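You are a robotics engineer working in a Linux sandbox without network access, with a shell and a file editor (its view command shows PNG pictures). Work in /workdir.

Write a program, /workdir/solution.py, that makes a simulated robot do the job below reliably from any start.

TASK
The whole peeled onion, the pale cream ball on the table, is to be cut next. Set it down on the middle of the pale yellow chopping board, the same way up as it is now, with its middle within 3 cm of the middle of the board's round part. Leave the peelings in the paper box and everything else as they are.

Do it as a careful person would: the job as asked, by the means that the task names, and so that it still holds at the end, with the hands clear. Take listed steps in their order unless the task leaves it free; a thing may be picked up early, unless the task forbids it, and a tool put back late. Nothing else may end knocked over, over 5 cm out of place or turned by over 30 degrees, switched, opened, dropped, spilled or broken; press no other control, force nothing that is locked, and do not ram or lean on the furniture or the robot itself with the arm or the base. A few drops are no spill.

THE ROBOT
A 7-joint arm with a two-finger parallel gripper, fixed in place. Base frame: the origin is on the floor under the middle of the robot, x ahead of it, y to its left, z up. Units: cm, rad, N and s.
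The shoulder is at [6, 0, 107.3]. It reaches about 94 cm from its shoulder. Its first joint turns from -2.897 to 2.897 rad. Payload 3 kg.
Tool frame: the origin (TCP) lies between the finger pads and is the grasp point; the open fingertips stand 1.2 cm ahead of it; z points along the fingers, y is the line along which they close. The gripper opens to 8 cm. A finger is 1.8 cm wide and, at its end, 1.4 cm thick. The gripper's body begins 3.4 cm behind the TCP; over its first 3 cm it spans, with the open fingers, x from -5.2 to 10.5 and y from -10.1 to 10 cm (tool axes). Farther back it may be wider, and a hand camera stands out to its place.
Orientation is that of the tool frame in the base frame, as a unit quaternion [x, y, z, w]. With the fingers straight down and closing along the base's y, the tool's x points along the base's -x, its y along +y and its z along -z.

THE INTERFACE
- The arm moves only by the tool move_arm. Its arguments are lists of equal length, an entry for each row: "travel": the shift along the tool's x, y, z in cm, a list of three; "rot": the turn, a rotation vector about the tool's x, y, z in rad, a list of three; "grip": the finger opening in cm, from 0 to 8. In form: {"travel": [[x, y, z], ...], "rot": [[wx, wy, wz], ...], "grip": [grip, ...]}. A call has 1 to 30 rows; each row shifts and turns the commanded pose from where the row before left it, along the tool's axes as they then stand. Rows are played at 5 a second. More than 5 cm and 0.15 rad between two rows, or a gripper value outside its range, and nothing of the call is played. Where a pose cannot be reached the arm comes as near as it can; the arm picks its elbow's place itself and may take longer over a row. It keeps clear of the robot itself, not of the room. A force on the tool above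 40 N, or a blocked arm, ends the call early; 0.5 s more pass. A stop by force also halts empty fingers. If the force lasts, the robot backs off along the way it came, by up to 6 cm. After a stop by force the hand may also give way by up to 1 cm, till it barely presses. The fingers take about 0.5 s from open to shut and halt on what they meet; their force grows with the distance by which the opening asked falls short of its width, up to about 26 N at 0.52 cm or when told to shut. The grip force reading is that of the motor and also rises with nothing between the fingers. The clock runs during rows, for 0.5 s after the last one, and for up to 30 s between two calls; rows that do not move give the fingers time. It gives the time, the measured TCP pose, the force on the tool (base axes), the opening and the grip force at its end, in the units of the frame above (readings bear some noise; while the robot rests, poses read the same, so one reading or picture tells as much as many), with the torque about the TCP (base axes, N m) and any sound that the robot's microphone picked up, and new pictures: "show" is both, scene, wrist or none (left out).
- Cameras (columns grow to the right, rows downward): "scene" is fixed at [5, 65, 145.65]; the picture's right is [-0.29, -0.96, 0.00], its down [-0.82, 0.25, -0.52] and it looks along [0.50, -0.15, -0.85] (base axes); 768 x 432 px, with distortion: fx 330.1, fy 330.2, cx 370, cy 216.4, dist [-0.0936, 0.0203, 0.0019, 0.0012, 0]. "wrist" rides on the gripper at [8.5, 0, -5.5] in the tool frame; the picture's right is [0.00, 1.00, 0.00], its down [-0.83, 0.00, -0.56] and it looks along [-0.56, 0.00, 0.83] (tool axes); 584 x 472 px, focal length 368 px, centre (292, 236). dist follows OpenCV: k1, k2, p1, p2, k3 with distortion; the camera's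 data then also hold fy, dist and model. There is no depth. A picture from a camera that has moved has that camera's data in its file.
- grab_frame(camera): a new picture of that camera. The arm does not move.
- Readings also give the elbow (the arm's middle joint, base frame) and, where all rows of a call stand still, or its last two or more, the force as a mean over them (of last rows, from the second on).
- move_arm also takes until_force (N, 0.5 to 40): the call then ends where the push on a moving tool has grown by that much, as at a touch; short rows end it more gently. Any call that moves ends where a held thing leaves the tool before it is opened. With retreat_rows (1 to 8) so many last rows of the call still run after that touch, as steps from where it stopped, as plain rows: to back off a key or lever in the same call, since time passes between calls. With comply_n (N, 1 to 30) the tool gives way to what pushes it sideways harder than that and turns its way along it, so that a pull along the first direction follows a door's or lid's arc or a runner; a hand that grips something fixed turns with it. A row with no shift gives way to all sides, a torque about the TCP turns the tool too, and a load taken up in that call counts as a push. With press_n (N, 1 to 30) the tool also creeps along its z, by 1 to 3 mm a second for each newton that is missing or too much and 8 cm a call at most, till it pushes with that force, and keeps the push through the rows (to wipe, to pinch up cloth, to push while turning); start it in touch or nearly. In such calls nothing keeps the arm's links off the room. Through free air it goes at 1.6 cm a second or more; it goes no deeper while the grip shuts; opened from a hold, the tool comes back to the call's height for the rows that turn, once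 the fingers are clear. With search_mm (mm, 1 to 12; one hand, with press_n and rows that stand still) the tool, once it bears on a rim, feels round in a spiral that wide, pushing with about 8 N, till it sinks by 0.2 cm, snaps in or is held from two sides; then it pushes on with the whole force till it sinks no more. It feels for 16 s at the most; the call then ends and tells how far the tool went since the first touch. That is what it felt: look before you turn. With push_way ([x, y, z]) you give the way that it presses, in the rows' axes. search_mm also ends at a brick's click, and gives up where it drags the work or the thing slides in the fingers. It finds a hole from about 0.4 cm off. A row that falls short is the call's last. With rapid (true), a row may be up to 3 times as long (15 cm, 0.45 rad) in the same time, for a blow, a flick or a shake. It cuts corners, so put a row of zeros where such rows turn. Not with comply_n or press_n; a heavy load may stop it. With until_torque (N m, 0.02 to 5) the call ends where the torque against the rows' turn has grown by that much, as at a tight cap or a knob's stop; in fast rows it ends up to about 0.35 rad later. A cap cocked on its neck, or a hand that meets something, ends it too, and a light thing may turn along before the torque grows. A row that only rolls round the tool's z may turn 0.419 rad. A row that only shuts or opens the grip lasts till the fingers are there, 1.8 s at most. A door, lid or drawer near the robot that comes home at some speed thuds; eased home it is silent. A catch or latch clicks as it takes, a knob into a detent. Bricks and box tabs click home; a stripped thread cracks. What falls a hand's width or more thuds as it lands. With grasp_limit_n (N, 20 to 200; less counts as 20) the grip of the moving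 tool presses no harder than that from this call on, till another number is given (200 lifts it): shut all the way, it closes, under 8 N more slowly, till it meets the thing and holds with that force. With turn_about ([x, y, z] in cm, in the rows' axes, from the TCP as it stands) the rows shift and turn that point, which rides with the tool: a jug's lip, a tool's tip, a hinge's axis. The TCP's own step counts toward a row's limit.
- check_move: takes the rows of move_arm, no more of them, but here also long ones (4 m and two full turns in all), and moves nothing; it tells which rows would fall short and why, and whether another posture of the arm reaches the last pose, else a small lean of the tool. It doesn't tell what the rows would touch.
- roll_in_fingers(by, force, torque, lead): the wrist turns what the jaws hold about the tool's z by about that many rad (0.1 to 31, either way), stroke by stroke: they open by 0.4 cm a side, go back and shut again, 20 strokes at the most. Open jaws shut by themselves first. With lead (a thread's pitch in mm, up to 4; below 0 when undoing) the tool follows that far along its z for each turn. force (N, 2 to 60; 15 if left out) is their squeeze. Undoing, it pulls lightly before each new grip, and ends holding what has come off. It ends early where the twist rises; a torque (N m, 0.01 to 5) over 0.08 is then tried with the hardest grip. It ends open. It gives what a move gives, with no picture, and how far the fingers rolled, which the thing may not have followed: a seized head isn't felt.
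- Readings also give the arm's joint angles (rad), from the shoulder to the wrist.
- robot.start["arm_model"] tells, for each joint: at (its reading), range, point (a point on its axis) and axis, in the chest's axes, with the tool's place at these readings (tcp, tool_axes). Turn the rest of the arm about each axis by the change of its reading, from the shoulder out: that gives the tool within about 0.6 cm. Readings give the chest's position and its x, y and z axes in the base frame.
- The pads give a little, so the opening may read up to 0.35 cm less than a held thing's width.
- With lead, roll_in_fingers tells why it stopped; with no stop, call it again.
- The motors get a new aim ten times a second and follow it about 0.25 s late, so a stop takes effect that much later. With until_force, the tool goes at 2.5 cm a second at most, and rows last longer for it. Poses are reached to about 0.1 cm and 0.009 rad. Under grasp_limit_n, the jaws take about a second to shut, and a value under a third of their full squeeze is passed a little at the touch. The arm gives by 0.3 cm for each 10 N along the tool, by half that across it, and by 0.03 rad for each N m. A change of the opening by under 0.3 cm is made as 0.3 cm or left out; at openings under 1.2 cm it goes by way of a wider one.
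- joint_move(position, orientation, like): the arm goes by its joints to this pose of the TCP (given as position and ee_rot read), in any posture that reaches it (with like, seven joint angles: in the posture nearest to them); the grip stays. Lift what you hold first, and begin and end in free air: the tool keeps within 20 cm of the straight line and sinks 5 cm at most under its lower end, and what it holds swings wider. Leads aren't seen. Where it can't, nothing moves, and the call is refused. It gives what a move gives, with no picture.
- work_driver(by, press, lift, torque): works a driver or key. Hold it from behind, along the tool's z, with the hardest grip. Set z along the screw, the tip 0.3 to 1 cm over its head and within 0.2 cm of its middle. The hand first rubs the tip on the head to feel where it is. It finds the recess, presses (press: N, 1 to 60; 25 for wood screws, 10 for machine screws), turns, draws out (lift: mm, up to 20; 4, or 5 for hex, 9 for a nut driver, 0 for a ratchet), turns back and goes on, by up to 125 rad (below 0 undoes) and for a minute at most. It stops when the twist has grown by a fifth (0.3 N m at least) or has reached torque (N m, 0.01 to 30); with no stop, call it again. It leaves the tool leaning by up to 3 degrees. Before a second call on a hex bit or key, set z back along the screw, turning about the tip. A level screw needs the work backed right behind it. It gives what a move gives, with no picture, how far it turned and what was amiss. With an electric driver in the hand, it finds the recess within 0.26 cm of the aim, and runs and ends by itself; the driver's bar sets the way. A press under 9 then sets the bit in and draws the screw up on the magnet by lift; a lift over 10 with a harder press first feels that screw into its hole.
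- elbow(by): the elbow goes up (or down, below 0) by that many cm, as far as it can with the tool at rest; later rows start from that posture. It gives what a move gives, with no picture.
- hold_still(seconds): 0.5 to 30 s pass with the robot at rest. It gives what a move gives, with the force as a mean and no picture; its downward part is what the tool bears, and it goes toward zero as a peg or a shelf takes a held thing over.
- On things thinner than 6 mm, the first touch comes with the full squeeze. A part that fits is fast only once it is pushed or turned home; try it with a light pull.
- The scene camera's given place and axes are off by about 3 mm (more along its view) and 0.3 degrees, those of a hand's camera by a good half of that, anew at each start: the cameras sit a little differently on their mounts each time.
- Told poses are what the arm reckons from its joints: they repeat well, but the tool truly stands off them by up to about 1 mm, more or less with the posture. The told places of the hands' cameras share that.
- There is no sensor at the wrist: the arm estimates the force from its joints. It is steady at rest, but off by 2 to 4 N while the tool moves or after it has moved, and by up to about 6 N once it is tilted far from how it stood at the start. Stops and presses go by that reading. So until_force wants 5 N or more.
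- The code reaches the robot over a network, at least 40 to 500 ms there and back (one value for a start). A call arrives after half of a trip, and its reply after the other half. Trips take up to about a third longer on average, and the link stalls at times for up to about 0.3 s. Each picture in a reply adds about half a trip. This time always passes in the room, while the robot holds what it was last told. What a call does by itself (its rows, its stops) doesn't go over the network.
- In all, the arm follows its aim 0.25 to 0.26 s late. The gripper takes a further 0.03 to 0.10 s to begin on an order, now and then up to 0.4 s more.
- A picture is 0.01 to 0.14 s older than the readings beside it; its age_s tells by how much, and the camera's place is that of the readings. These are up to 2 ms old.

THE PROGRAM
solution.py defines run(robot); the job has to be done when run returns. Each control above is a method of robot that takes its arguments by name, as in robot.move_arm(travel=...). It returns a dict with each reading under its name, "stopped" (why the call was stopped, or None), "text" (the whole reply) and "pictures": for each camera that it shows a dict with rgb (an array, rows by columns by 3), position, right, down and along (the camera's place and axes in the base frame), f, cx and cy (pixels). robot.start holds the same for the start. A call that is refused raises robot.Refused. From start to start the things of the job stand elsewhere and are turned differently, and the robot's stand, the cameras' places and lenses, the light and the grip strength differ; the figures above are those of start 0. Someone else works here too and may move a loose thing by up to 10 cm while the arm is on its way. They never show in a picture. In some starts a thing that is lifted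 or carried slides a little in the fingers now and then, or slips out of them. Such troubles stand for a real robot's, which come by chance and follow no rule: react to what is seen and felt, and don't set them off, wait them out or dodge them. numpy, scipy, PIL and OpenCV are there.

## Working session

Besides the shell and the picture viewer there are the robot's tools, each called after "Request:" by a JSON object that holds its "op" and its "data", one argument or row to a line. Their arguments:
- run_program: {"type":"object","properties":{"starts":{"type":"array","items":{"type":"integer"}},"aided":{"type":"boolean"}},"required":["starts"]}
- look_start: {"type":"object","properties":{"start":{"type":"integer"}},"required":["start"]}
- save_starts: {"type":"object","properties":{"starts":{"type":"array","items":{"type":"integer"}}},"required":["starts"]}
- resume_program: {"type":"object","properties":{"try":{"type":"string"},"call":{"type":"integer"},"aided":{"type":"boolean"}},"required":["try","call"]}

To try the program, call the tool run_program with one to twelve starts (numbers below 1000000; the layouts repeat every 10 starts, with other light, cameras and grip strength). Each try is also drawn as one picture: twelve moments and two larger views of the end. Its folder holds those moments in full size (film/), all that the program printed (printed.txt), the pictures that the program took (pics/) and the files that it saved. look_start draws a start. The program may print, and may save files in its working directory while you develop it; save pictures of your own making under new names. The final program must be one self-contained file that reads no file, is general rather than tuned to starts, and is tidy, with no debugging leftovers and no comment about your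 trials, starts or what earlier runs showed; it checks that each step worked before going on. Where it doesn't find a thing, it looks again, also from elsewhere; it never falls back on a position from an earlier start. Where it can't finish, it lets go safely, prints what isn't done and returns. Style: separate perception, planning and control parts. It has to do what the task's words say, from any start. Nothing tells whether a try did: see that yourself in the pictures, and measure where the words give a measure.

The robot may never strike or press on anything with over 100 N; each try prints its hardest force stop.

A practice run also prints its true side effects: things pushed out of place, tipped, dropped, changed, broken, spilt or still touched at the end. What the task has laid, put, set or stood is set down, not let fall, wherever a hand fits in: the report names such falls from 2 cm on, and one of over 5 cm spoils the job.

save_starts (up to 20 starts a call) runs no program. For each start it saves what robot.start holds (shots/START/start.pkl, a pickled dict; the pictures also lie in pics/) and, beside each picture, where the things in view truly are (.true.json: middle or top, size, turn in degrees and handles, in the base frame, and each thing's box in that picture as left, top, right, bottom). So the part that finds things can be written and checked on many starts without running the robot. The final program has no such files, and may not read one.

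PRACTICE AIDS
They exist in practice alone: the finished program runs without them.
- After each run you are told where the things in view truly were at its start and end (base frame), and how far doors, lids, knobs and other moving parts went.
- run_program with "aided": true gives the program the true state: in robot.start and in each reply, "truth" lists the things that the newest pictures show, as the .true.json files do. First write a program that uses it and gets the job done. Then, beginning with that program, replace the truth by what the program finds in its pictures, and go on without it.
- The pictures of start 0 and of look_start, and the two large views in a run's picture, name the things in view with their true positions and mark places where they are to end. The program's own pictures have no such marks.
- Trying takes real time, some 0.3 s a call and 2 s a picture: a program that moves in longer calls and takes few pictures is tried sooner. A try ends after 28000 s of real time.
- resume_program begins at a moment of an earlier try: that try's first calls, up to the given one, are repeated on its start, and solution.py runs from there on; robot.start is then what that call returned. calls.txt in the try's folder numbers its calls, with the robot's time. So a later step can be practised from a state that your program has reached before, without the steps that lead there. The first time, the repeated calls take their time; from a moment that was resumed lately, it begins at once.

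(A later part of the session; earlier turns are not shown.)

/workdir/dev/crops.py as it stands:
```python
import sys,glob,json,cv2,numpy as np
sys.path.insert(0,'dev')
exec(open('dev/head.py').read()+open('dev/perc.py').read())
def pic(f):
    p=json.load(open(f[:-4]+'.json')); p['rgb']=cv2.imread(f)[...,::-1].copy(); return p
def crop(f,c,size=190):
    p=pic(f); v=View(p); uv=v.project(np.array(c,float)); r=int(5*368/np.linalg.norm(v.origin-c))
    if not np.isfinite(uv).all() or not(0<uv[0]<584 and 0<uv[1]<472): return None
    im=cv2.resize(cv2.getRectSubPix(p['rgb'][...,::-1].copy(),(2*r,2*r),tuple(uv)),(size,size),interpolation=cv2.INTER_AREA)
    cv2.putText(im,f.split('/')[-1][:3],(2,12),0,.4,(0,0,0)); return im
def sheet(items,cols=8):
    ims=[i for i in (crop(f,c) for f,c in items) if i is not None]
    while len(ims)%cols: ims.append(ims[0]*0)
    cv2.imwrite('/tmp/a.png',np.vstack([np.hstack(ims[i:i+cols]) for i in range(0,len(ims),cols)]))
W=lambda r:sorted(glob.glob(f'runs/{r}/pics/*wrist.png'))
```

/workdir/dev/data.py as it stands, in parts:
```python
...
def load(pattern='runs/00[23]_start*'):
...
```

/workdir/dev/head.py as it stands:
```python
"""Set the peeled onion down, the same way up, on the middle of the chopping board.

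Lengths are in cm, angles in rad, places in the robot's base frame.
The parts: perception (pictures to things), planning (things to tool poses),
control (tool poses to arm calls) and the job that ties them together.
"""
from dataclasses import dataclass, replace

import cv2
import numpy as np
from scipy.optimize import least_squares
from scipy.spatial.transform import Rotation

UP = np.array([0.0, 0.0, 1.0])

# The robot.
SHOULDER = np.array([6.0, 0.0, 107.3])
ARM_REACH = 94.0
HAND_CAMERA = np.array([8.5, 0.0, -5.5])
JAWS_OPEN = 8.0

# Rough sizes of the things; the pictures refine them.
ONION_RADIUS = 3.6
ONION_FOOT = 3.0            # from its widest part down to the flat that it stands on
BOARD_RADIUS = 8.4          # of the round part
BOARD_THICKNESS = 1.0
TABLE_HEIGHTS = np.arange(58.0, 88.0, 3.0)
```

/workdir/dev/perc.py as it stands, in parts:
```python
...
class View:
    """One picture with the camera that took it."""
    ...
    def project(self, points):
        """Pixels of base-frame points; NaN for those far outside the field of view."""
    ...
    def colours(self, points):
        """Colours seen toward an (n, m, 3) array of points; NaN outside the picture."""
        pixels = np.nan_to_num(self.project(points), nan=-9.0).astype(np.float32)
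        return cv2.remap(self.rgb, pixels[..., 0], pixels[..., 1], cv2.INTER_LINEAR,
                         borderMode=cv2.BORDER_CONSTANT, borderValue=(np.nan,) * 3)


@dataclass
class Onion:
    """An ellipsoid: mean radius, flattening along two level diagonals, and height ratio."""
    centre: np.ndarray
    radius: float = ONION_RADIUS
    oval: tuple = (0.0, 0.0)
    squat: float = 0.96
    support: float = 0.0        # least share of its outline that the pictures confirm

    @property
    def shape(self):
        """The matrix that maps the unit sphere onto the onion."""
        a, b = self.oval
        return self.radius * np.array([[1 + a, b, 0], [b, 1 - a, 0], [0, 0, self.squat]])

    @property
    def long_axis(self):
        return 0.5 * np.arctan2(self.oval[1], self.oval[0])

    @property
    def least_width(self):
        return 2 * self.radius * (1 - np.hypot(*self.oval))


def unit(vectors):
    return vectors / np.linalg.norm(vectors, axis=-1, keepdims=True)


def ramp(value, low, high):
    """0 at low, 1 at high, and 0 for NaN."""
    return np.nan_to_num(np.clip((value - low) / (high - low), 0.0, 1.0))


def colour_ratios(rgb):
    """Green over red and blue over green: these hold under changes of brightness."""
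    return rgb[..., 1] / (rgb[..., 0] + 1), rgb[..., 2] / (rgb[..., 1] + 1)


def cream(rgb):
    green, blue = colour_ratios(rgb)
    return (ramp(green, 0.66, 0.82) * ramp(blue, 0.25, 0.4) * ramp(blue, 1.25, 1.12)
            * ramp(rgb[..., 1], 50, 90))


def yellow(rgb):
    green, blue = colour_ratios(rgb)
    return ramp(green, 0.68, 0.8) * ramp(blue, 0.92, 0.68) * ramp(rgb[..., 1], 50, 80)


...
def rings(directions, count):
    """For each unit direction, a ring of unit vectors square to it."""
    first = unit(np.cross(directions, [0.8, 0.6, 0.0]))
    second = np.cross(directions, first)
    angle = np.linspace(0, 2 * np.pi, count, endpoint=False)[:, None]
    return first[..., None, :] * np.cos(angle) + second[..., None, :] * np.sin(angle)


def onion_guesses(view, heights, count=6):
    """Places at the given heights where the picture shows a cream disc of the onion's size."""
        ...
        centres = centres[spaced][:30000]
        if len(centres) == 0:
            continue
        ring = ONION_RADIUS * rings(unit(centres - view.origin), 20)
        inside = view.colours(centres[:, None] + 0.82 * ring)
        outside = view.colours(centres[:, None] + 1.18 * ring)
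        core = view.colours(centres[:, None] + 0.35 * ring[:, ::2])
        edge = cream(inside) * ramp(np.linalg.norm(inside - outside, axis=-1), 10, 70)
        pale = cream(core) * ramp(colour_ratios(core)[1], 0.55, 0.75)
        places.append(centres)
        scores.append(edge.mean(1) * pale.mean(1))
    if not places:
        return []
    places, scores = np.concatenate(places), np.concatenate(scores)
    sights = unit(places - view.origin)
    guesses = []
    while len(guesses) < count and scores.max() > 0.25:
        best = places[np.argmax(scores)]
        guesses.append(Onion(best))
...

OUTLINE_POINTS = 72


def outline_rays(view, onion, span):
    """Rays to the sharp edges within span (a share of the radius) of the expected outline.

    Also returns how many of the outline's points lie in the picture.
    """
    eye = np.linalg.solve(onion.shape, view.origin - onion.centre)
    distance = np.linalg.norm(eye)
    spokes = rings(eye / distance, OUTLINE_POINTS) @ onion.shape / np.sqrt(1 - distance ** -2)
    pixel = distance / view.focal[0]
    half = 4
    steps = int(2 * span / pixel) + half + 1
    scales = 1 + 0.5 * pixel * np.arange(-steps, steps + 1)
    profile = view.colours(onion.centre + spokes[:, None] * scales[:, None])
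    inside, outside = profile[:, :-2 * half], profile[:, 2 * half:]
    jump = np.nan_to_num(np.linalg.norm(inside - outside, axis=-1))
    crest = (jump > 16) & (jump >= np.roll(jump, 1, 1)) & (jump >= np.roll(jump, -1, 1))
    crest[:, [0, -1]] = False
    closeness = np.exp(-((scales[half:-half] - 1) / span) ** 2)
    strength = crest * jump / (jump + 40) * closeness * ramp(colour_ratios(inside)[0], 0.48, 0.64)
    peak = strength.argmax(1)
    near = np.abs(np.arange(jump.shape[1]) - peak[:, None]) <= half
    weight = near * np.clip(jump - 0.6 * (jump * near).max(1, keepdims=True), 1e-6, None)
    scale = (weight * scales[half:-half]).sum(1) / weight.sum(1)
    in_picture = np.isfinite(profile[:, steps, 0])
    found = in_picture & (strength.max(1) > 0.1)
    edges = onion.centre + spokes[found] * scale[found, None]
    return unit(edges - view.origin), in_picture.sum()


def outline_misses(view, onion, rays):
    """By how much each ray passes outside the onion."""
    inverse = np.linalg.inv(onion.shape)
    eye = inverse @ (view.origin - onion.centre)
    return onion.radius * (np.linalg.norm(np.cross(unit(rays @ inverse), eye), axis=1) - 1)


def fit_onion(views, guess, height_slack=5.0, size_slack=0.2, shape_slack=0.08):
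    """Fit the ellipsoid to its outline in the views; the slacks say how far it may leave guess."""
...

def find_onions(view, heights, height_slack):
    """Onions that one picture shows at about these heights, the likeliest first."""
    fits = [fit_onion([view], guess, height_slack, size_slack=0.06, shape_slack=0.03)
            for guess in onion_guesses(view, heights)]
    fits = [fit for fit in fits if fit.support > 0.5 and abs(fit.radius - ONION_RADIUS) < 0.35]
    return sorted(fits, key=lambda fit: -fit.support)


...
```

View /tmp/a.png

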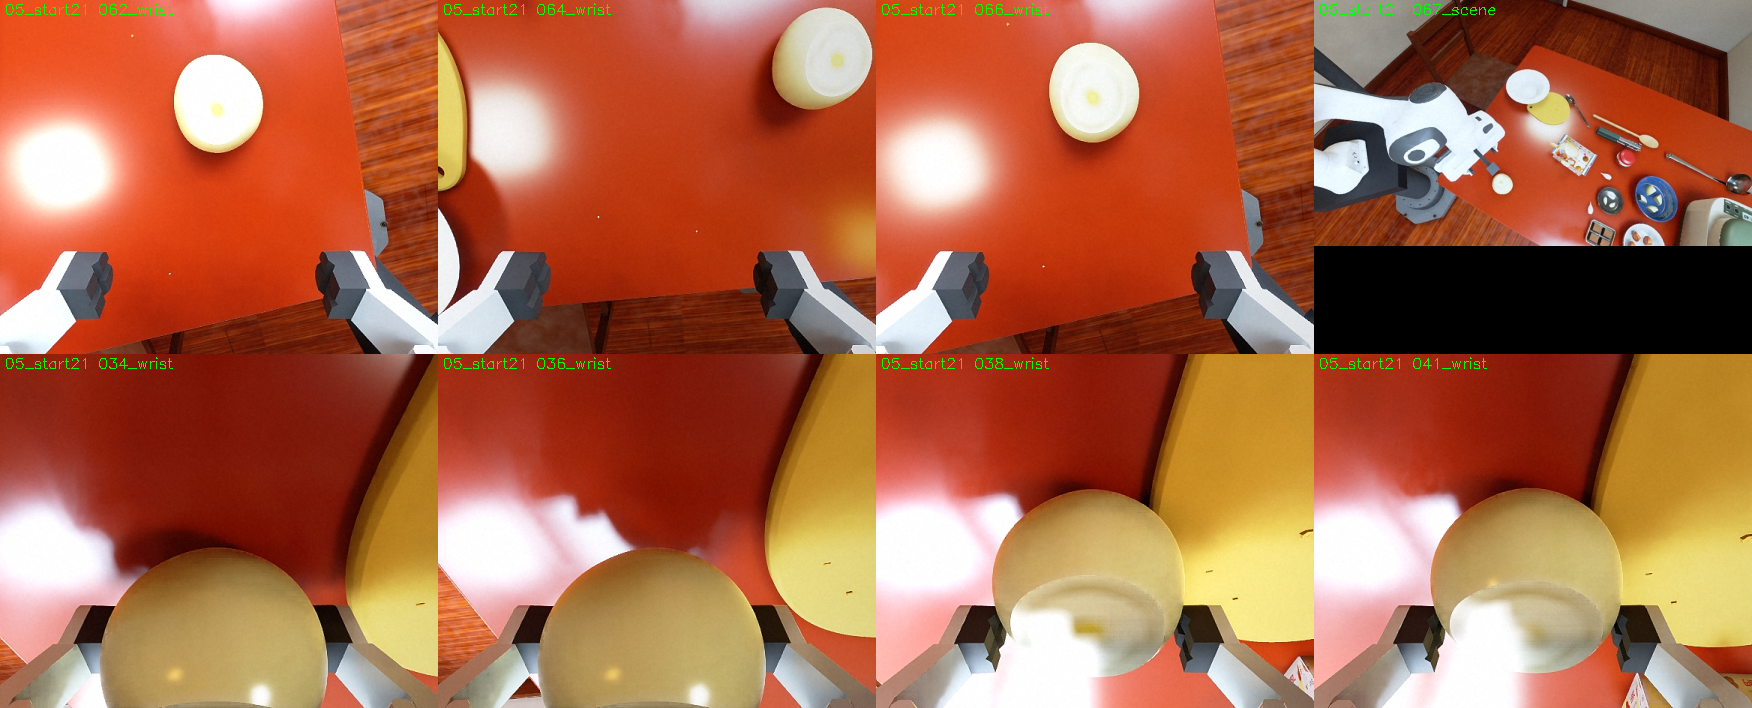

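```bash
cd /workdir; ls runs/005_start21 runs/005_start21/pics | head -14 | tr '\n' ' '; cat runs/005_start21/pics/062_wrist.json | head -c 900; echo; cat dev/t1.py; ls runs/*/pics/*wrist.png | wc -l; nproc
```

```text
runs/005_start21: calls.txt film film.png pics printed.txt solution.py trace.txt  runs/005_start21/pics: 000_scene.json 000_scene.png 000_wrist.json 000_wrist.png {"position": [27.26, 60.44, 97.68], "right": [0.4777, -0.8785, -0.0062], "down": [-0.8391, -0.4583, 0.293], "along": [-0.2603, -0.1348, -0.9561], "f": 367.6, "cx": 292.0, "cy": 236.0, "age_s": 0.024}
import sys,time; sys.path.insert(0,'dev')
from data import *
exec(open('dev/head.py').read()+open('dev/perc.py').read())
np.set_printoptions(precision=2,suppress=True)
for d in shots():
    if d['cam']!='scene': continue
    t=time.time(); v=View(d['pic']); f=find_onions(v,TABLE_HEIGHTS+ONION_FOOT,5.0); t1=time.time()-t
    b=find_board([v],f[0].centre[2]-2,f[0].centre,50) if f else None
    print(d['run'],'%.1f %.1fs'%(t1,time.time()-t),[(str(x.centre-d['on']['centre']),round(float(x.support),2)) for x in f], b and (str(b.centre-d['b']),round(float(b.radius),2),round(float(b.seen),2)))
486
2
```

```bash
cd /workdir; cat > dev/index.py <<'E'
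import glob,re,json,cv2,numpy as np,os,ast
def pic(f):
    p=json.load(open(f[:-4]+'.json')); p['rgb']=cv2.imread(f)[...,::-1].copy(); return p
def index(pattern):
    out=[]
    for d in sorted(glob.glob(pattern)):
        if not os.path.exists(d+'/trace.txt'): continue
        moves=[]
        for l in open(d+'/trace.txt'):
            if l.startswith('  move'):
                t=float(l.split()[2]); m=re.search(r'\(\[([^\]]*)\], (-?[\d.]+), (\d+)\)',l)
                op=float(re.search(r'\] (\d\.\d+) ',l).group(1))
                moves.append((t,m and np.array(ast.literal_eval(m.group(1))),m and int(m.group(3)),op))
        grabs=[float(l.split()[1]) for l in open(d+'/calls.txt') if 'grab_frame' in l]
        pics=[f for f in sorted(glob.glob(d+'/pics/*.png')) if '/000_' not in f]
        if len(pics)!=len(grabs): print('mismatch',d,len(pics),len(grabs)); continue
        for t,f in zip(grabs,pics):
            m=[x for x in moves if x[0]<=t]
            m=m[-1] if m else moves[0]
            if m[1] is not None: out.append(dict(f=f,c=m[1],tilt=m[2],open=m[3],t=t))
    return out
E
python3 - <<'E'
import re
s=open('/workdir/dev/perc.py').read()
old=s[s.index('OUTLINE_POINTS = 72'):s.index('def outline_misses')]
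new='''OUTLINE_POINTS = 72


def outline_spokes(view, onion):
    """Vectors from the onion's centre to its outline as this camera sees it."""
    eye = np.linalg.solve(onion.shape, view.origin - onion.centre)
    distance = np.linalg.norm(eye)
    return rings(eye / distance, OUTLINE_POINTS) @ onion.shape / np.sqrt(1 - distance ** -2)


def outline_rays(view, onion, span):
    """Rays to the sharp edges within span (a share of the radius) of the expected outline.

    Also returns how many of the outline's points lie in the picture.
    """
    spokes = outline_spokes(view, onion)
    pixel = np.linalg.norm(view.origin - onion.centre) / onion.radius / view.focal[0]
    narrow, wide = 4, 12
    steps = int(2 * span / pixel) + wide + 1
    scales = 1 + 0.5 * pixel * np.arange(-steps, steps + 1)
    profile = view.colours(onion.centre + spokes[:, None] * scales[:, None])
    middle = np.arange(wide, len(scales) - wide)

    def jumps(half):
        change = profile[:, middle - half] - profile[:, middle + half]
        return np.nan_to_num(np.linalg.norm(change, axis=-1))

    jump, scales = jumps(narrow), scales[middle]
    crest = (jump > 16) & (jump >= np.roll(jump, 1, 1)) & (jump >= np.roll(jump, -1, 1))
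    crest &= jump > 0.55 * jumps(wide)          # glare on the table fades out softly
    crest[:, [0, -1]] = False
    closeness = np.exp(-((scales - 1) / span) ** 2)
    pale = ramp(colour_ratios(profile[:, middle - narrow])[0], 0.48, 0.64)
    strength = crest * jump / (jump + 40) * closeness * pale
    near = np.abs(np.arange(len(scales)) - strength.argmax(1)[:, None]) <= narrow
    weight = near * np.clip(jump - 0.6 * (jump * near).max(1, keepdims=True), 1e-6, None)
    scale = (weight * scales).sum(1) / weight.sum(1)
    in_picture = np.isfinite(profile[:, steps, 0])
    found = in_picture & (strength.max(1) > 0.1)
    edges = onion.centre + spokes[found] * scale[found, None]
    return unit(edges - view.origin), in_picture.sum()


'''
s=s.replace(old,new)
new2='''def find_core(view, onion):
    """The direction from the onion's centre to the yellow core in its cut face, and its contrast."""
    sight = unit(view.origin - onion.centre)
    across, down = rings(sight, 4)[:2]
    u, v = np.meshgrid(*[np.linspace(-1, 1, 61)] * 2)
    facing = u * u + v * v < 0.92
    u, v = u[facing, None], v[facing, None]
    ways = u * across + v * down + np.sqrt(1 - u * u - v * v) * sight
    spots = onion.centre + ONION_FACE * ways
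    ring = rings(ways, 12)
    core = view.colours(spots[:, None] + 0.15 * ring).mean(1)
    flesh = view.colours(spots[:, None] + 1.0 * ring)
    whiter = colour_ratios(flesh)[1] - colour_ratios(core)[1][:, None]
    bluer = (flesh[..., 2] - core[:, None, 2]) / (flesh[..., 1] + 1)
    contrast = np.nan_to_num(np.minimum(whiter, bluer).min(1)) * (cream(flesh).min(1) > 0.5)
    return ways[np.argmax(contrast)], contrast.max()


@dataclass
class Board:'''
s=s.replace('@dataclass\nclass Board:',new2)
open('/workdir/dev/perc.py','w').write(s)
h=open('/workdir/dev/head.py').read()
h=h.replace("BOARD_RADIUS = 8.4","ONION_FACE = 2.85           # and up to its cut face\nBOARD_RADIUS = 8.4")
open('/workdir/dev/head.py','w').write(h)
E
cat > dev/t4.py <<'E'
import sys; sys.path.insert(0,'dev')
from index import *
exec(open('dev/head.py').read()+open('dev/perc.py').read())
np.set_printoptions(precision=2,suppress=True)
last=None
for d in index(sys.argv[1]):
    if 'wrist' not in d['f'] or d['open']<7.9: continue
    v=View(pic(d['f'])); dist=np.linalg.norm(v.origin-d['c']); uv=v.project(d['c'])
    if not (18<dist<26) or not(40<uv[0]<544 and 40<uv[1]<430): continue
    f=find_onions(v,d['c'][2]+np.array([-2.5,0,2.5]),2.0)
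    good=[o for o in f if np.linalg.norm(np.cross(unit(o.centre-v.origin),d['c']-v.origin))<1]
    bad=[round(float(o.support),2) for o in f if not any(o is g for g in good)]
    o=fit_onion([v],Onion(d['c']-[0,0,.2]),0.001)
    w,c=find_core(v,o)
    sl=np.degrees(np.arccos(unit(v.origin-d['c'])[2]))
    print(d['f'][5:].replace('/pics/',' ')[:-10],'sl%2.0f'%sl,'sup',good and round(float(good[0].support),2),bad or '','T%d'%d['tilt'],'est%.0f c%.2f'%(np.degrees(np.arccos(w[2])),c))
E
python3 dev/t4.py 'runs/00[45]_*' | pr -2 -t -w 150; python3 dev/t1.py | cut -c1-150
```

```text
004_start1 004 sl 9 sup 1.0 [0.54] T0 est3 c0.51			   005_start21 222 sl28 sup 0.76 [0.55, 0.53] T61 est65 c-0.00
004_start1 006 sl40 sup 0.91 [0.54] T0 est44 c-0.00			   005_start21 224 sl 1 sup 1.0	 T61 est53 c0.39
004_start1 007 sl40 sup 0.9 [0.56] T0 est31 c-0.00			   005_start21 226 sl30 sup 1.0 [0.75] T61 est53 c0.47
004_start1 036 sl 0 sup 0.97  T0 est3 c0.51				   005_start22 004 sl 0 sup 0.76 [0.61] T0 est3 c0.40
004_start1 038 sl29 sup 0.92  T0 est7 c0.05				   005_start22 006 sl28 sup 0.99 [0.58] T0 est6 c0.18
004_start4 004 sl 1 sup 1.0 [0.53, 0.52] T0 est7 c0.11			   005_start22 007 sl28 sup 0.99 [0.56] T0 est6 c0.20
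004_start4 006 sl26 sup 0.96  T0 est7 c0.07				   005_start22 040 sl 1 sup 0.75  T0 est2 c0.18
004_start4 007 sl26 sup 0.97 [0.54] T0 est7 c0.09			   005_start22 042 sl29 sup 0.96  T0 est3 c0.26
004_start4 039 sl 1 sup 0.82 [0.57] T3 est2 c0.39			   005_start23 004 sl 0 sup 1.0 [0.59] T0 est6 c0.52
004_start4 041 sl28 sup 0.99  T3 est8 c0.03				   005_start23 006 sl28 sup 0.89  T0 est20 c-0.00
004_start9 004 sl 1 sup 1.0 [0.55] T0 est2 c0.27			   005_start23 007 sl28 sup 0.92 [0.58] T0 est15 c-0.00
004_start9 006 sl29 sup 0.99  T0 est5 c0.15				   005_start23 035 sl 1 sup 0.93  T0 est4 c0.45
004_start9 007 sl29 sup 0.99  T0 est3 c0.14				   005_start23 037 sl30 sup 0.96 [0.62] T0 est5 c0.30
004_start9 030 sl 2 sup 1.0 [0.52] T0 est4 c0.33			   005_start24 004 sl 2 sup 0.81  T0 est5 c0.35
004_start9 032 sl27 sup 1.0 [0.52] T0 est1 c0.41			   005_start24 006 sl32 sup 1.0 [0.54] T0 est7 c0.30
004_start9 054 sl10 sup 1.0 [0.51] T27 est23 c0.31			   005_start24 007 sl32 sup 1.0 [0.52] T0 est7 c0.32
004_start9 056 sl 0 sup 1.0 [0.54] T27 est24 c0.21			   005_start24 038 sl 1 sup 0.79  T3 est3 c0.41
004_start9 058 sl29 sup 1.0 [0.55] T27 est22 c0.22			   005_start24 040 sl28 sup 0.82  T3 est6 c0.15
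004_start9 084 sl 3 sup 1.0 [0.52] T0 est3 c0.38			   005_start25 004 sl 1 sup 1.0 [0.54] T0 est3 c0.39
004_start9 086 sl25 sup 0.94  T0 est4 c0.42				   005_start25 006 sl27 sup 0.82 [0.56] T0 est5 c0.21
005_start20 004 sl 0 sup 1.0  T0 est3 c0.34				   005_start25 007 sl27 sup 0.83 [0.54, 0.54] T0 est5 c0.22
005_start20 006 sl28 sup 1.0 [0.58] T0 est4 c0.33			   005_start25 013 sl55 sup 0.51 [0.53] T0 est9 c0.20
005_start20 007 sl28 sup 1.0 [0.6, 0.51] T0 est4 c0.33			   005_start25 017 sl21 sup 1.0 [0.53] T0 est7 c0.23
005_start20 016 sl16 sup 1.0  T0 est6 c0.16				   005_start25 019 sl 0 sup 1.0 [0.58, 0.52] T0 est3 c0.27
005_start20 019 sl 1 sup 1.0  T0 est4 c0.30				   005_start25 022 sl29 sup 0.97 [0.52] T0 est9 c0.06
005_start20 021 sl28 sup 0.9 [0.6, 0.54] T0 est1 c0.37			   005_start25 049 sl 1 sup 0.97 [0.56] T2 est2 c0.51
005_start20 048 sl 1 sup 1.0 [0.51] T0 est2 c0.39			   005_start25 052 sl28 sup 0.94 [0.64] T2 est11 c0.01
005_start20 050 sl28 sup 1.0 [0.52] T0 est3 c0.31			   005_start26 004 sl 1 sup 1.0	 T0 est3 c0.37
005_start21 004 sl 1 sup 0.82 [0.51] T0 est7 c0.26			   005_start26 006 sl27 sup 0.68 [0.51] T0 est13 c0.12
005_start21 006 sl28 sup 1.0  T0 est5 c0.47				   005_start26 007 sl27 sup 0.71  T0 est3 c0.16
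005_start21 007 sl28 sup 1.0  T0 est5 c0.47				   005_start26 019 sl 1 sup 1.0 [0.66] T0 est2 c0.32
005_start21 017 sl21 sup 1.0  T0 est1 c0.34				   005_start26 021 sl30 sup 0.89 [0.51] T0 est4 c0.28
005_start21 019 sl 1 sup 0.82 [0.51] T0 est6 c0.32			   005_start26 052 sl 1 sup 1.0	 T2 est4 c0.50
005_start21 021 sl29 sup 0.97 [0.58, 0.51] T0 est3 c0.36		   005_start26 054 sl30 sup 0.92  T2 est2 c0.19
005_start21 062 sl 3 sup 0.83 [0.52] T0 est3 c0.30			   005_start27 004 sl 1 sup 1.0 [0.54, 0.52] T0 est2 c0.47
005_start21 066 sl 1 sup 0.83 [0.54] T0 est6 c0.30			   005_start27 006 sl28 sup 0.99 [0.62, 0.55] T0 est2 c0.39
005_start21 069 sl 1 sup 0.85  T0 est3 c0.29				   005_start27 007 sl28 sup 0.99 [0.64, 0.54, 0.52] T0 est2 c0.39
005_start21 074 sl 1 sup 0.85  T0 est6 c0.32				   005_start27 038 sl 0 sup 1.0	 T2 est4 c0.46
005_start21 079 sl 2 sup 0.85 [0.54] T0 est3 c0.49			   005_start27 041 sl29 sup 0.96 [0.51] T2 est5 c0.40
005_start21 081 sl29 sup 1.0  T0 est5 c0.52				   005_start28 004 sl 1 sup 1.0 [0.56] T0 est2 c0.24
005_start21 115 sl 1 sup 0.83 [0.59] T0 est2 c0.31			   005_start28 006 sl29 sup 1.0 [0.54] T0 est2 c0.19
005_start21 122 sl 1 sup 0.83  T0 est6 c0.32				   005_start28 007 sl29 sup 1.0 [0.52, 0.52] T0 est4 c0.19
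005_start21 124 sl28 sup 0.96  T0 est5 c0.36				   005_start28 035 sl 1 sup 1.0 [0.53, 0.51] T2 est3 c0.45
005_start21 144 sl 3 sup 0.82 [0.52] T0 est6 c0.33			   005_start28 038 sl28 sup 0.97 [0.51, 0.51] T2 est6 c-0.00
005_start21 147 sl29 sup 1.0  T0 est3 c0.41				   005_start29 004 sl 1 sup 1.0 [0.61] T0 est3 c0.23
005_start21 174 sl 1 sup 1.0  T0 est5 c0.34				   005_start29 006 sl28 sup 0.99  T0 est3 c0.22
005_start21 176 sl29 sup 0.96 [0.51] T0 est4 c0.30			   005_start29 007 sl28 sup 0.99  T0 est3 c0.22
005_start21 197 sl 3 sup 1.0 [0.57] T41 est37 c0.51			   005_start29 036 sl 1 sup 0.96  T2 est4 c0.41
005_start21 199 sl29 sup 1.0 [0.75] T41 est37 c0.52			   005_start29 039 sl25 sup 0.96 [0.56] T2 est4 c0.38
shots/0 0.7 0.9s [('[ 1.08  0.28 -1.67]', 0.99), ('[-13.81  29.76  12.87]', 0.65), ('[-27.63 -24.75   1.17]', 0.57)] ('[ 0.73  0.23 -1.77]', 8.9, 0.99
shots/1 0.6 0.8s [('[ 2.78  1.59 -4.8 ]', 0.92), ('[-2.34 -1.29  4.54]', 0.6), ('[-17.03  23.76   5.83]', 0.51), ('[-13.12  21.48  10.4 ]', 0.51)] ('[
shots/2 0.7 0.9s [('[-0.01 -0.13  0.92]', 1.0), ('[-92.85 -46.77 -19.38]', 0.61)] ('[-0.26 -0.48  0.82]', 8.9, 0.94)
shots/3 0.6 0.8s [('[-0.3  -0.45 -0.17]', 1.0), ('[ -0.81 -23.5   -3.52]', 0.54), ('[-78.16 -16.77  15.79]', 0.53), ('[ 13.49 -26.58   1.01]', 0.53)] 
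shots/4 0.6 0.8s [('[-0.1   0.44  1.39]', 1.0)] ('[ 0.3  -0.31  1.29]', 8.4, 0.99)
shots/5 0.5 0.7s [('[0.15 0.8  1.56]', 1.0), ('[ 50.46 -62.5   -9.83]', 0.6), ('[ 4.   44.25  4.22]', 0.57)] ('[ 0.55 -0.    1.46]', 8.4, 0.99)
shots/6 1.1 1.3s [('[0.51 0.26 0.87]', 1.0), ('[  1.96 -19.9    3.48]', 0.51), ('[-12.48 -18.38  -3.76]', 0.51)] ('[ 0.76 -0.34  0.77]', 8.65, 0.77)
shots/7 0.8 0.9s [('[0.35 0.03 0.76]', 1.0), ('[ 1.54 43.01  5.02]', 0.58)] ('[ 0.1  -0.07  0.66]', 9.15, 0.43)
shots/8 0.7 0.8s [('[-0.27  0.34  0.65]', 1.0), ('[-14.73  -5.13  18.34]', 0.54)] ('[-0.02 -0.06  0.55]', 8.65, 0.94)
shots/9 0.5 0.7s [('[0.58 0.14 0.35]', 1.0), ('[-60.2  -72.15 -19.8 ]', 0.56), ('[-47.5  -56.31   1.76]', 0.51), ('[-11.7  -48.96 -20.61]', 0.51)] ('[
shots/10 0.6 0.8s [('[ 0.44  0.2  -1.07]', 0.93), ('[ 18.51 -50.54  18.19]', 0.58)] ('[ 0.34 -0.1  -1.17]', 8.65, 0.99)
shots/11 0.6 0.8s [('[0.05 0.14 1.13]', 1.0), ('[-13.71  25.97   4.48]', 0.61), ('[-5.46 21.91 16.39]', 0.57)] ('[ 0.8  -0.36  1.03]', 8.65, 0.96)
shots/12 0.4 0.6s [('[-0.05 -0.05  0.79]', 0.94), ('[-8.91 33.07 15.64]', 0.62)] ('[ 0.7  -1.4   0.69]', 8.9, 0.92)
shots/13 0.6 0.7s [('[0.31 0.36 0.24]', 1.0), ('[-60.98 -50.6    9.57]', 0.6), ('[ 11.86 -34.34  20.22]', 0.51)] ('[0.51 0.56 0.14]', 9.15, 0.72)
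shots/14 0.6 0.8s [('[-0.07  0.24 -0.07]', 1.0), ('[-4.17 39.7   9.89]', 0.61), ('[ 16.33 -31.08  12.81]', 0.57)] ('[ 0.08 -0.26 -0.17]', 8.65, 0.99)
shots/15 0.6 0.8s [('[-0.04  0.03  1.25]', 1.0)] ('[ 0.86 -1.27  1.15]', 8.9, 0.93)
shots/16 0.7 0.9s [('[0.01 0.39 1.4 ]', 1.0)] ('[-0.24 -0.96  1.3 ]', 8.65, 0.94)
shots/17 0.6 0.8s [('[0.33 0.08 1.19]', 1.0), ('[-10.89 -18.19   0.31]', 0.64)] ('[ 0.08 -0.77  1.09]', 8.9, 0.93)
shots/18 0.5 0.7s [('[ 0.23 -0.22  0.28]', 1.0), ('[-5.38 34.69  5.3 ]', 0.64), ('[-4.34 37.26  2.55]', 0.51)] ('[ 0.48 -0.37  0.18]', 8.65, 0.99)
shots/19 0.8 1.0s [('[ 0.78 -0.04  0.51]', 0.86), ('[-20.73 -27.75  -2.08]', 0.56)] ('[ 1.78 -1.44  0.41]', 9.15, 0.85)
```

```bash
cd /workdir; python3 - <<'E'
s=open('/workdir/dev/perc.py').read()
s=s.replace('''    def jumps(half):
        change = profile[:, middle - half] - profile[:, middle + half]
''','''    def jumps(outward):
        change = profile[:, middle - narrow] - profile[:, middle + outward]
''').replace("jump > 0.55 * jumps(wide)","jump > 0.7 * jumps(wide) ")
open('/workdir/dev/perc.py','w').write(s)
E
python3 dev/t4.py 'runs/00[45]_*' > /tmp/o.txt; awk '{print}' /tmp/o.txt | grep -E "sup 0\.[0-8]|sup \[|\[0\.(6[5-9]|[7-9])" ; wc -l /tmp/o.txt; python3 dev/t1.py | grep -o "'[^']*', [01]\.[0-9]*)" | awk '{print $NF}' | tr -d ')' | sort -r | head -26 | tr '\n' ' '
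cat > /tmp/s.py <<'E'
exec(open('dev/crops.py').read())
np.set_printoptions(precision=2,suppress=True)
for n in ('062_wrist','064_wrist','066_wrist','067_scene'):
    v=View(pic('runs/005_start21/pics/%s.png'%n))
    print(n,[(o.centre,round(float(o.support),2)) for o in find_onions(v,75.7+np.array([-2.5,0,2.5]),2.0)])
E
python3 /tmp/s.py
```

```text
004_start1 007 sl40 sup 0.89  T0 est31 c-0.00
005_start21 079 sl 2 sup 0.83 [0.54] T0 est3 c0.49
005_start21 199 sl29 sup 1.0 [0.73] T41 est37 c0.52
005_start21 222 sl28 sup 0.75 [0.55] T61 est65 c-0.00
005_start21 226 sl30 sup 1.0 [0.73] T61 est53 c0.47
005_start22 004 sl 0 sup 0.76 [0.58, 0.51] T0 est3 c0.40
005_start22 040 sl 1 sup 0.71  T0 est2 c0.18
005_start23 006 sl28 sup 0.76  T0 est20 c-0.00
005_start23 007 sl28 sup 0.88 [0.53] T0 est16 c-0.00
005_start24 004 sl 2 sup 0.79  T0 est5 c0.35
005_start24 038 sl 1 sup 0.85  T3 est3 c0.41
005_start25 006 sl27 sup 0.79 [0.54] T0 est5 c0.21
005_start25 007 sl27 sup 0.88 [0.58, 0.54] T0 est5 c0.22
005_start25 013 sl55 sup 0.51 [0.53] T0 est9 c0.20
005_start26 006 sl27 sup 0.67  T0 est13 c0.12
005_start26 007 sl27 sup 0.69  T0 est3 c0.16
005_start26 021 sl30 sup 0.89 [0.53] T0 est4 c0.28
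005_start28 038 sl28 sup 0.99 [0.65, 0.51] T2 est6 c-0.00
98 /tmp/o.txt
1.0 1.0 1.0 1.0 1.0 1.0 1.0 1.0 1.0 1.0 1.0 1.0 1.0 1.0 0.99 0.99 0.97 0.96 0.89 0.86 0.64 0.62 0.61 0.61 0.61 0.6 062_wrist [(array([26.27, 60.2 , 75.1 ]), 1.0)]
064_wrist [(array([26.21, 60.2 , 74.7 ]), 1.0), (array([26.12, 60.28, 74.91]), 0.99), (array([-18.82,  68.84,  71.15]), 0.54)]
066_wrist [(array([26.24, 60.2 , 75.07]), 1.0), (array([-7.79, 66.59, 70.7 ]), 0.57)]
067_scene [(array([26.05, 60.57, 74.96]), 1.0), (array([ 5.83, 29.31, 74.63]), 0.72), (array([21.64, 87.33, 80.46]), 0.6), (array([ 1.6 , 34.05, 70.31]), 0.58)]
```

```bash
cd /workdir; cat > dev/ov.py <<'E'
import sys; sys.path.insert(0,'dev')
from index import *
exec(open('dev/head.py').read()+open('dev/perc.py').read())
def overlay(v,rgb,o,size=330,label=''):
    uv=v.project(o.centre); r=int(5*v.focal[0]/np.linalg.norm(v.origin-o.centre)); k=size/(2*r)
    im=cv2.resize(cv2.getRectSubPix(rgb[...,::-1].copy(),(2*r,2*r),tuple(uv)),(size,size),interpolation=cv2.INTER_CUBIC)
    P=lambda X:[tuple(int(a) for a in p) for p in np.nan_to_num((v.project(X)-uv)*k+size/2)]
    for p in P(o.centre+outline_spokes(v,o)): cv2.circle(im,p,1,(255,0,0),-1)
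    rays,_=outline_rays(v,o,0.08)
    for p in P(v.origin+rays*20): cv2.circle(im,p,2,(0,160,0),-1)
    cv2.putText(im,label+' %.2f'%o.support,(2,14),0,.45,(0,0,0)); return im
def save(ims,cols=4):
    while len(ims)%cols: ims.append(ims[0]*0)
    cv2.imwrite('/tmp/a.png',np.vstack([np.hstack(ims[i:i+cols]) for i in range(0,len(ims),cols)]))
E
cat > /tmp/s.py <<'E'
exec(open('dev/ov.py').read())
D={d['f']:d for d in index('runs/005*')}
ims=[]
for s,n in ((22,40),(22,4),(24,4),(21,79),(26,6),(21,222),(23,6),(25,6)):
    f='runs/005_start%d/pics/%03d_wrist.png'%(s,n); p=pic(f); v=View(p)
    o=find_onions(v,D[f]['c'][2]+np.array([-2.5,0,2.5]),2.0)[0]
    ims.append(overlay(v,p['rgb'],o,label='%d %d'%(s,n)))
save(ims)
E
python3 /tmp/s.py
```

```text
(no output)
```

View /tmp/a.png

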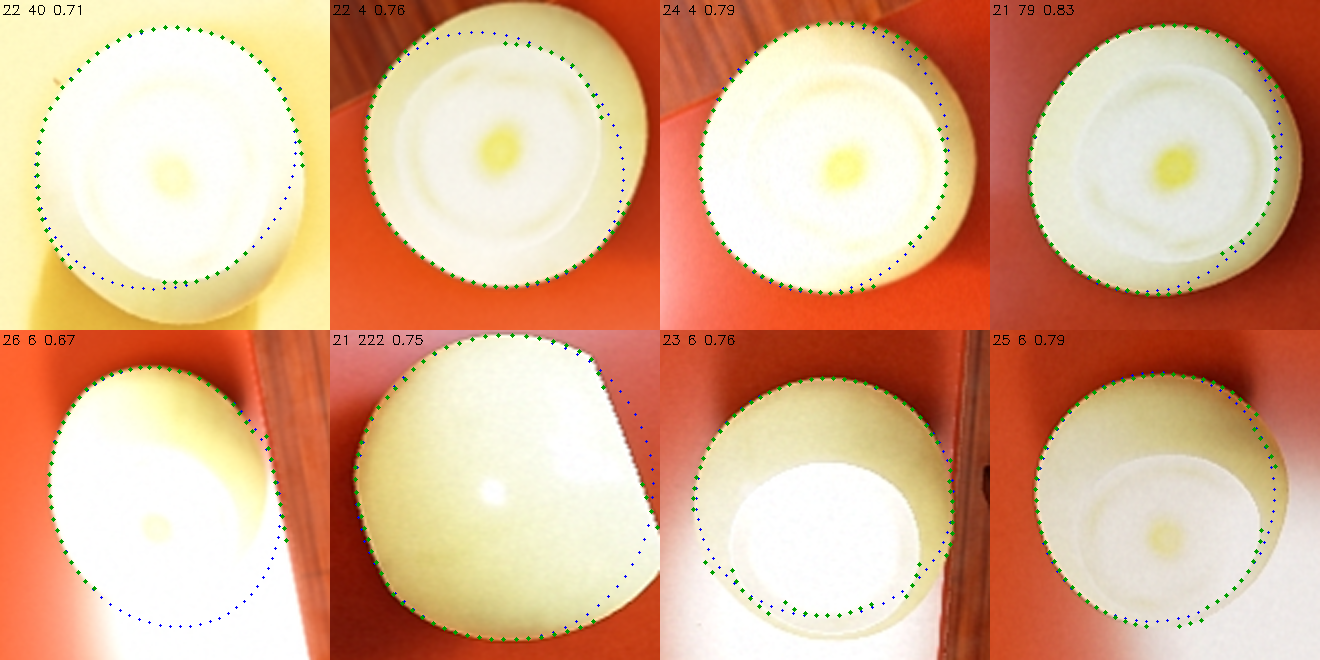

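```bash
cd /workdir; python3 - <<'E'
s=open('/workdir/dev/perc.py').read()
s=s.replace('''    strength = crest * jump / (jump + 40) * closeness * pale
''','''    outermost = 1 - 0.6 * flesh(profile[:, middle + narrow])     # not the cut face's rim
    strength = crest * jump / (jump + 40) * closeness * pale * outermost
''').replace("strength.max(1) > 0.1)","strength.max(1) > 0.05)")
s=s.replace('''def yellow(rgb):''','''def flesh(rgb):
    """Cream that is too pale for the board."""
    return cream(rgb) * ramp(colour_ratios(rgb)[1], 0.55, 0.75)


def yellow(rgb):''')
s=s.replace('''        pale = cream(core) * ramp(colour_ratios(core)[1], 0.55, 0.75)
        places.append(centres)
        scores.append(edge.mean(1) * pale.mean(1))''','''        places.append(centres)
        scores.append(edge.mean(1) * flesh(core).mean(1))''')
s=s.replace('''    flesh = view.colours(spots[:, None] + 1.0 * ring)
    whiter = colour_ratios(flesh)[1] - colour_ratios(core)[1][:, None]
    bluer = (flesh[..., 2] - core[:, None, 2]) / (flesh[..., 1] + 1)
    contrast = np.nan_to_num(np.minimum(whiter, bluer).min(1)) * (cream(flesh).min(1) > 0.5)
''','''    face = view.colours(spots[:, None] + 1.0 * ring)
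    whiter = colour_ratios(face)[1] - colour_ratios(core)[1][:, None]
    bluer = (face[..., 2] - core[:, None, 2]) / (face[..., 1] + 1)
    contrast = np.nan_to_num(np.minimum(whiter, bluer).min(1)) * (cream(face).min(1) > 0.5)
''')
old=s[s.index('def find_onions'):s.index('def find_core')]
new='''def best_fit(views, guess, shifts, *slacks):
    """The best-supported of the fits that begin at guess shifted in these ways."""
    fits = [fit_onion(views, replace(guess, centre=guess.centre + shift), *slacks)
            for shift in shifts]
    return max(fits, key=lambda fit: fit.support)


def find_onions(view, heights, height_slack):
    """Onions that one picture shows at about these heights, the likeliest first."""
    fits = []
    for guess in onion_guesses(view, heights):
        nearer = np.outer([0.0, 0.07, 0.14], view.origin - guess.centre)
        fits.append(best_fit([view], guess, nearer, height_slack, 0.06, 0.03))
    fits = [fit for fit in fits if fit.support > 0.5 and abs(fit.radius - ONION_RADIUS) < 0.35]
    return sorted(fits, key=lambda fit: -fit.support)


'''
s=s.replace(old,new)
open('/workdir/dev/perc.py','w').write(s)
E
python3 dev/t4.py 'runs/00[45]_*' > /tmp/o.txt; awk '{print}' /tmp/o.txt | grep -E "sup 0\.[0-8]|sup \[|\[0\.(6[5-9]|[7-9])" ; wc -l /tmp/o.txt; python3 dev/t1.py | cut -c1-110
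```

```text
005_start20 050 sl28 sup 1.0 [0.67, 0.54] T0 est3 c0.31
005_start21 199 sl29 sup 1.0 [0.69] T41 est37 c0.52
005_start21 222 sl28 sup 0.81 [0.55, 0.54] T61 est65 c-0.00
005_start21 226 sl30 sup 1.0 [0.71] T61 est53 c0.47
005_start23 006 sl28 sup 0.92 [0.75] T0 est20 c-0.00
005_start25 013 sl55 sup 0.53 [0.56] T0 est8 c0.20
005_start26 006 sl27 sup 0.67 [0.68] T0 est13 c0.12
005_start26 007 sl27 sup 0.69 [0.63] T0 est3 c0.16
005_start26 019 sl 1 sup 1.0 [0.66] T0 est2 c0.32
005_start26 021 sl30 sup 0.89 [0.6, 0.55] T0 est4 c0.28
005_start27 006 sl28 sup 0.99 [0.67, 0.54] T0 est2 c0.39
005_start27 007 sl28 sup 0.99 [0.66, 0.51] T0 est2 c0.39
005_start28 006 sl29 sup 0.97 [0.65] T0 est2 c0.19
005_start28 038 sl28 sup 0.99 [0.65, 0.54] T2 est6 c-0.00
98 /tmp/o.txt
shots/0 1.1 1.4s [('[ 0.71  0.38 -0.89]', 0.97), ('[-13.85  29.73  12.99]', 0.61), ('[-27.61 -24.87   0.96]', 
shots/1 1.2 1.4s [('[ 2.48  1.48 -4.28]', 0.92), ('[-2.6  -1.4   4.96]', 0.62), ('[-16.92  20.11  11.4 ]', 0.5
shots/2 1.2 1.4s [('[-0.01 -0.13  0.92]', 1.0), ('[-92.86 -46.78 -19.39]', 0.61)] ('[-0.26 -0.48  0.82]', 8.9,
shots/3 1.0 1.3s [('[-0.3  -0.45 -0.17]', 1.0), ('[ -0.94 -23.66  -3.9 ]', 0.56), ('[-78.16 -16.77  15.79]', 0
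shots/4 1.1 1.3s [('[-0.1   0.44  1.39]', 1.0), ('[ 4.62 33.86 19.44]', 0.68)] ('[ 0.3  -0.31  1.29]', 8.4, 0.
shots/5 1.0 1.2s [('[0.15 0.8  1.56]', 1.0), ('[ 2.55 41.85 11.73]', 0.62), ('[-0.47 39.59 13.1 ]', 0.6), ('[ 
shots/6 1.6 1.8s [('[0.51 0.26 0.87]', 1.0), ('[  1.95 -19.85   3.59]', 0.53)] ('[ 0.76 -0.34  0.77]', 8.65, 0
shots/7 1.3 1.5s [('[0.35 0.03 0.76]', 1.0), ('[ 1.56 43.55  4.31]', 0.6)] ('[ 0.1  -0.07  0.66]', 9.15, 0.43)
shots/8 1.2 1.4s [('[-0.27  0.34  0.65]', 1.0), ('[-14.66  -4.74  18.81]', 0.51)] ('[-0.02 -0.06  0.55]', 8.65
shots/9 1.1 1.4s [('[0.58 0.14 0.35]', 1.0), ('[-60.22 -72.17 -19.82]', 0.56), ('[-11.7  -48.96 -20.61]', 0.51
shots/10 1.1 1.3s [('[ 0.47  0.19 -1.16]', 0.97), ('[-13.86  29.75  12.21]', 0.58), ('[ 17.4  -49.03  19.53]',
shots/11 1.2 1.4s [('[0.05 0.14 1.13]', 1.0), ('[-13.82  26.06   4.25]', 0.6), ('[-5.42 21.85 16.5 ]', 0.56), 
shots/12 0.9 1.1s [('[-0.04 -0.05  0.77]', 0.99), ('[-22.42 -48.99   3.23]', 0.68), ('[-21.62 -19.88  -1.52]',
shots/13 1.1 1.3s [('[0.31 0.36 0.24]', 1.0), ('[-60.98 -50.6    9.57]', 0.6), ('[ 12.38 -33.24  21.5 ]', 0.51
shots/14 1.1 1.4s [('[-0.07  0.24 -0.07]', 1.0), ('[-4.22 39.69  9.92]', 0.62), ('[ 16.34 -31.11  12.77]', 0.5
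shots/15 1.2 1.5s [('[-0.12  0.06  1.54]', 1.0)] ('[ 0.53 -0.99  1.44]', 8.65, 0.97)
shots/16 1.3 1.5s [('[0.01 0.39 1.4 ]', 1.0)] ('[-0.24 -0.96  1.3 ]', 8.65, 0.94)
shots/17 1.1 1.3s [('[0.33 0.08 1.19]', 1.0), ('[-10.9  -18.19   0.29]', 0.64), ('[ 7.4  40.6  12.51]', 0.51)]
shots/18 1.0 1.3s [('[ 0.23 -0.22  0.28]', 1.0), ('[-5.43 34.75  5.17]', 0.62), ('[-3.52 36.33  4.87]', 0.57)]
shots/19 1.3 1.5s [('[ 0.77 -0.04  0.52]', 0.86), ('[-20.77 -27.4   -1.51]', 0.6), ('[-33.45 -45.94  11.72]', 
```

```bash
cd /workdir; cp dev/rest.py dev/rest_v1.py; python3 - <<'E'
s=open('/workdir/dev/perc.py').read()
s=s.replace('''    support: float = 0.0        # least share of its outline that the pictures confirm
''','''    support: float = 0.0        # least share of its outline that the pictures confirm
    face: np.ndarray = None     # the way that its cut face points, if that was seen
''')
s=s.replace('''    @property
    def least_width(self):
        return 2 * self.radius * (1 - np.hypot(*self.oval))
''','''    @property
    def tilt(self):
        return 0.0 if self.face is None else np.arccos(np.clip(self.face[2], -1.0, 1.0))

    def width(self, direction):
        return 2 * np.linalg.norm(self.shape @ direction)
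''')
s=s.replace('''@dataclass
class Board:''','''def find_face(views, onion):
    """The way that the onion's cut face points, or None if no view shows its core."""
    way, contrast = max((find_core(view, onion) for view in views), key=lambda core: core[1])
    return way if contrast > 0.05 else None


def slide_in_hand(before, now, onion, way):
    """How far the held onion has moved along way between two hand pictures; None if unclear.

    onion and way are given as they stood in the first of the two.
    """
    rays, _ = outline_rays(before, onion, 0.08)
    edge = before.origin + rays * (rays @ (onion.centre - before.origin))[:, None]
    outward = unit(edge - onion.centre)
    leading = outward @ way > 0.4
    if leading.sum() < 8:
        return None
    view = copy(before)
    view.rgb = now.rgb
    slides = np.arange(-0.3, 2.7, 0.1)
    moved = edge[leading] + slides[:, None, None] * way
    step = 0.1 * outward[leading]
    jump = np.linalg.norm(view.colours(moved - step) - view.colours(moved + step), axis=-1)
    score = ramp(jump, 8, 40).mean(1)
    return slides[score > 0.9 * score.max()].mean() if score.max() > 0.5 else None


@dataclass
class Board:''')
open('/workdir/dev/perc.py','w').write(s)
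h=open('/workdir/dev/head.py').read()
h=h.replace("from dataclasses","from copy import copy\nfrom dataclasses")
open('/workdir/dev/head.py','w').write(h)
E
cat > dev/t5.py <<'E'
import sys; sys.path.insert(0,'dev')
from index import *
exec(open('dev/head.py').read()+open('dev/perc.py').read())
first=None; line=''
for d in index(sys.argv[1]):
    if 'wrist' not in d['f']: continue
    if d['open']>7.9:
        if line: print(line)
        first=None; line=''; continue
    v=View(pic(d['f']))
    way=unit(0.83*v.axes[2]-0.56*v.axes[1])
    if first is None:
        first=v; o=fit_onion([v],Onion(d['c']-[0,0,.2],3.66),0.001,0.02,0.03); w0=way; r0=(d['c']-v.origin)@way
        line='%s sup%.2f:'%(d['f'][5:-10],o.support); continue
    s=slide_in_hand(first,v,o,w0)
    line+=' %s/%.1f'%('-' if s is None else '%.1f'%s,(d['c']-v.origin)@way-r0)
E
python3 dev/t5.py 'runs/00[45]_*' | sed 's/-0.0/0.0/g'
```

```text
004_start1/pics/020 sup0.73: -/0.1 -/0.0 -/0.1 -/0.1
004_start4/pics/020 sup0.89: 0.0/0.1 0.0/0.0 0.0/0.0 -0.1/0.0 -0.1/0.0
004_start9/pics/021 sup0.98: 0.0/0.1
004_start9/pics/045 sup0.79: -/0.0
004_start9/pics/070 sup0.92: 0.0/-0.1 0.0/0.0 0.0/0.0
005_start20/pics/033 sup1.00: 0.0/0.0 0.0/0.0 0.0/0.0 0.0/0.0
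005_start21/pics/034 sup0.58: -/0.0 -/2.3 -/2.4 -/2.4 -/2.4 -/2.4 -/2.4
005_start21/pics/094 sup0.63: -/0.0 -/0.1 -/0.0 -/0.0
005_start21/pics/136 sup0.65: -/0.0
005_start21/pics/158 sup1.00: 0.0/0.0 0.0/0.0 0.0/0.0
005_start21/pics/187 sup1.00: 0.0/0.0 0.0/0.1
005_start21/pics/210 sup0.91: 0.0/0.1 0.4/0.3
005_start22/pics/021 sup0.85: 0.0/0.0 0.0/0.0 -0.1/0.0 0.0/0.0 0.0/0.0
005_start23/pics/020 sup0.97: 0.0/0.0 0.0/0.0 0.1/0.1 0.1/0.1
005_start24/pics/020 sup0.56: -/0.0 -/0.0 -/0.0 -/0.1 -/0.1
005_start25/pics/034 sup0.84: -/0.0 -/0.1 -/0.1 -/0.1
005_start26/pics/034 sup0.91: 0.0/0.0 0.0/0.1 0.0/0.1 0.0/0.1 0.0/0.1
005_start27/pics/020 sup0.95: 0.0/0.1 0.3/0.1 0.3/0.1 0.1/0.3 0.1/0.3
005_start28/pics/020 sup0.88: 0.0/0.1 0.0/0.1 0.0/0.1 0.0/0.1
005_start29/pics/021 sup0.91: 0.0/0.0 0.0/0.1 0.0/0.1 0.0/0.1
```

```bash
cd /workdir; cat > /tmp/s.py <<'E'
exec(open('dev/ov.py').read())
D={d['f']:d for d in index('runs/00[45]*')}
ims=[]
for s,n in (('004_start1',20),('004_start9',45),('005_start21',34),('005_start21',94),('005_start24',20),('005_start25',34),('005_start27',20),('005_start22',21)):
    f='runs/%s/pics/%03d_wrist.png'%(s,n); p=pic(f); v=View(p)
    o=fit_onion([v],Onion(D[f]['c']-[0,0,.2],3.66),0.001,0.02,0.03)
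    ims.append(overlay(v,p['rgb'],o,label='%s %d'%(s,n)))
    print(v.rgb[236:290:6,292].astype(int).tolist())
save(ims)
E
python3 /tmp/s.py
```

```text
[[180, 41, 3], [127, 23, 5], [89, 11, 1], [171, 76, 34], [180, 90, 38], [178, 97, 44], [187, 115, 61], [195, 139, 85], [201, 158, 101]]
[[83, 28, 9], [115, 60, 23], [118, 68, 28], [126, 76, 33], [137, 88, 44], [146, 98, 54], [158, 113, 66], [160, 122, 75], [167, 133, 85]]
[[107, 10, 0], [96, 8, 1], [72, 6, 1], [51, 5, 0], [106, 40, 9], [105, 49, 15], [111, 64, 22], [119, 75, 27], [127, 88, 35]]
[[85, 8, 1], [38, 5, 0], [101, 30, 8], [91, 36, 10], [96, 44, 14], [105, 53, 18], [112, 63, 22], [117, 72, 25], [123, 79, 30]]
[[143, 20, 2], [120, 12, 0], [87, 8, 1], [70, 7, 1], [137, 57, 17], [141, 69, 23], [143, 76, 23], [150, 86, 28], [159, 98, 38]]
[[75, 6, 1], [104, 32, 11], [130, 72, 26], [139, 88, 36], [141, 93, 41], [148, 104, 50], [150, 107, 55], [146, 107, 57], [151, 113, 62]]
[[105, 13, 1], [163, 119, 64], [187, 153, 93], [192, 165, 103], [197, 173, 110], [200, 180, 117], [201, 184, 121], [202, 189, 125], [205, 192, 130]]
[[151, 74, 20], [163, 95, 31], [171, 108, 40], [181, 123, 52], [190, 137, 65], [198, 150, 76], [209, 164, 89], [216, 175, 99], [228, 191, 111]]
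```

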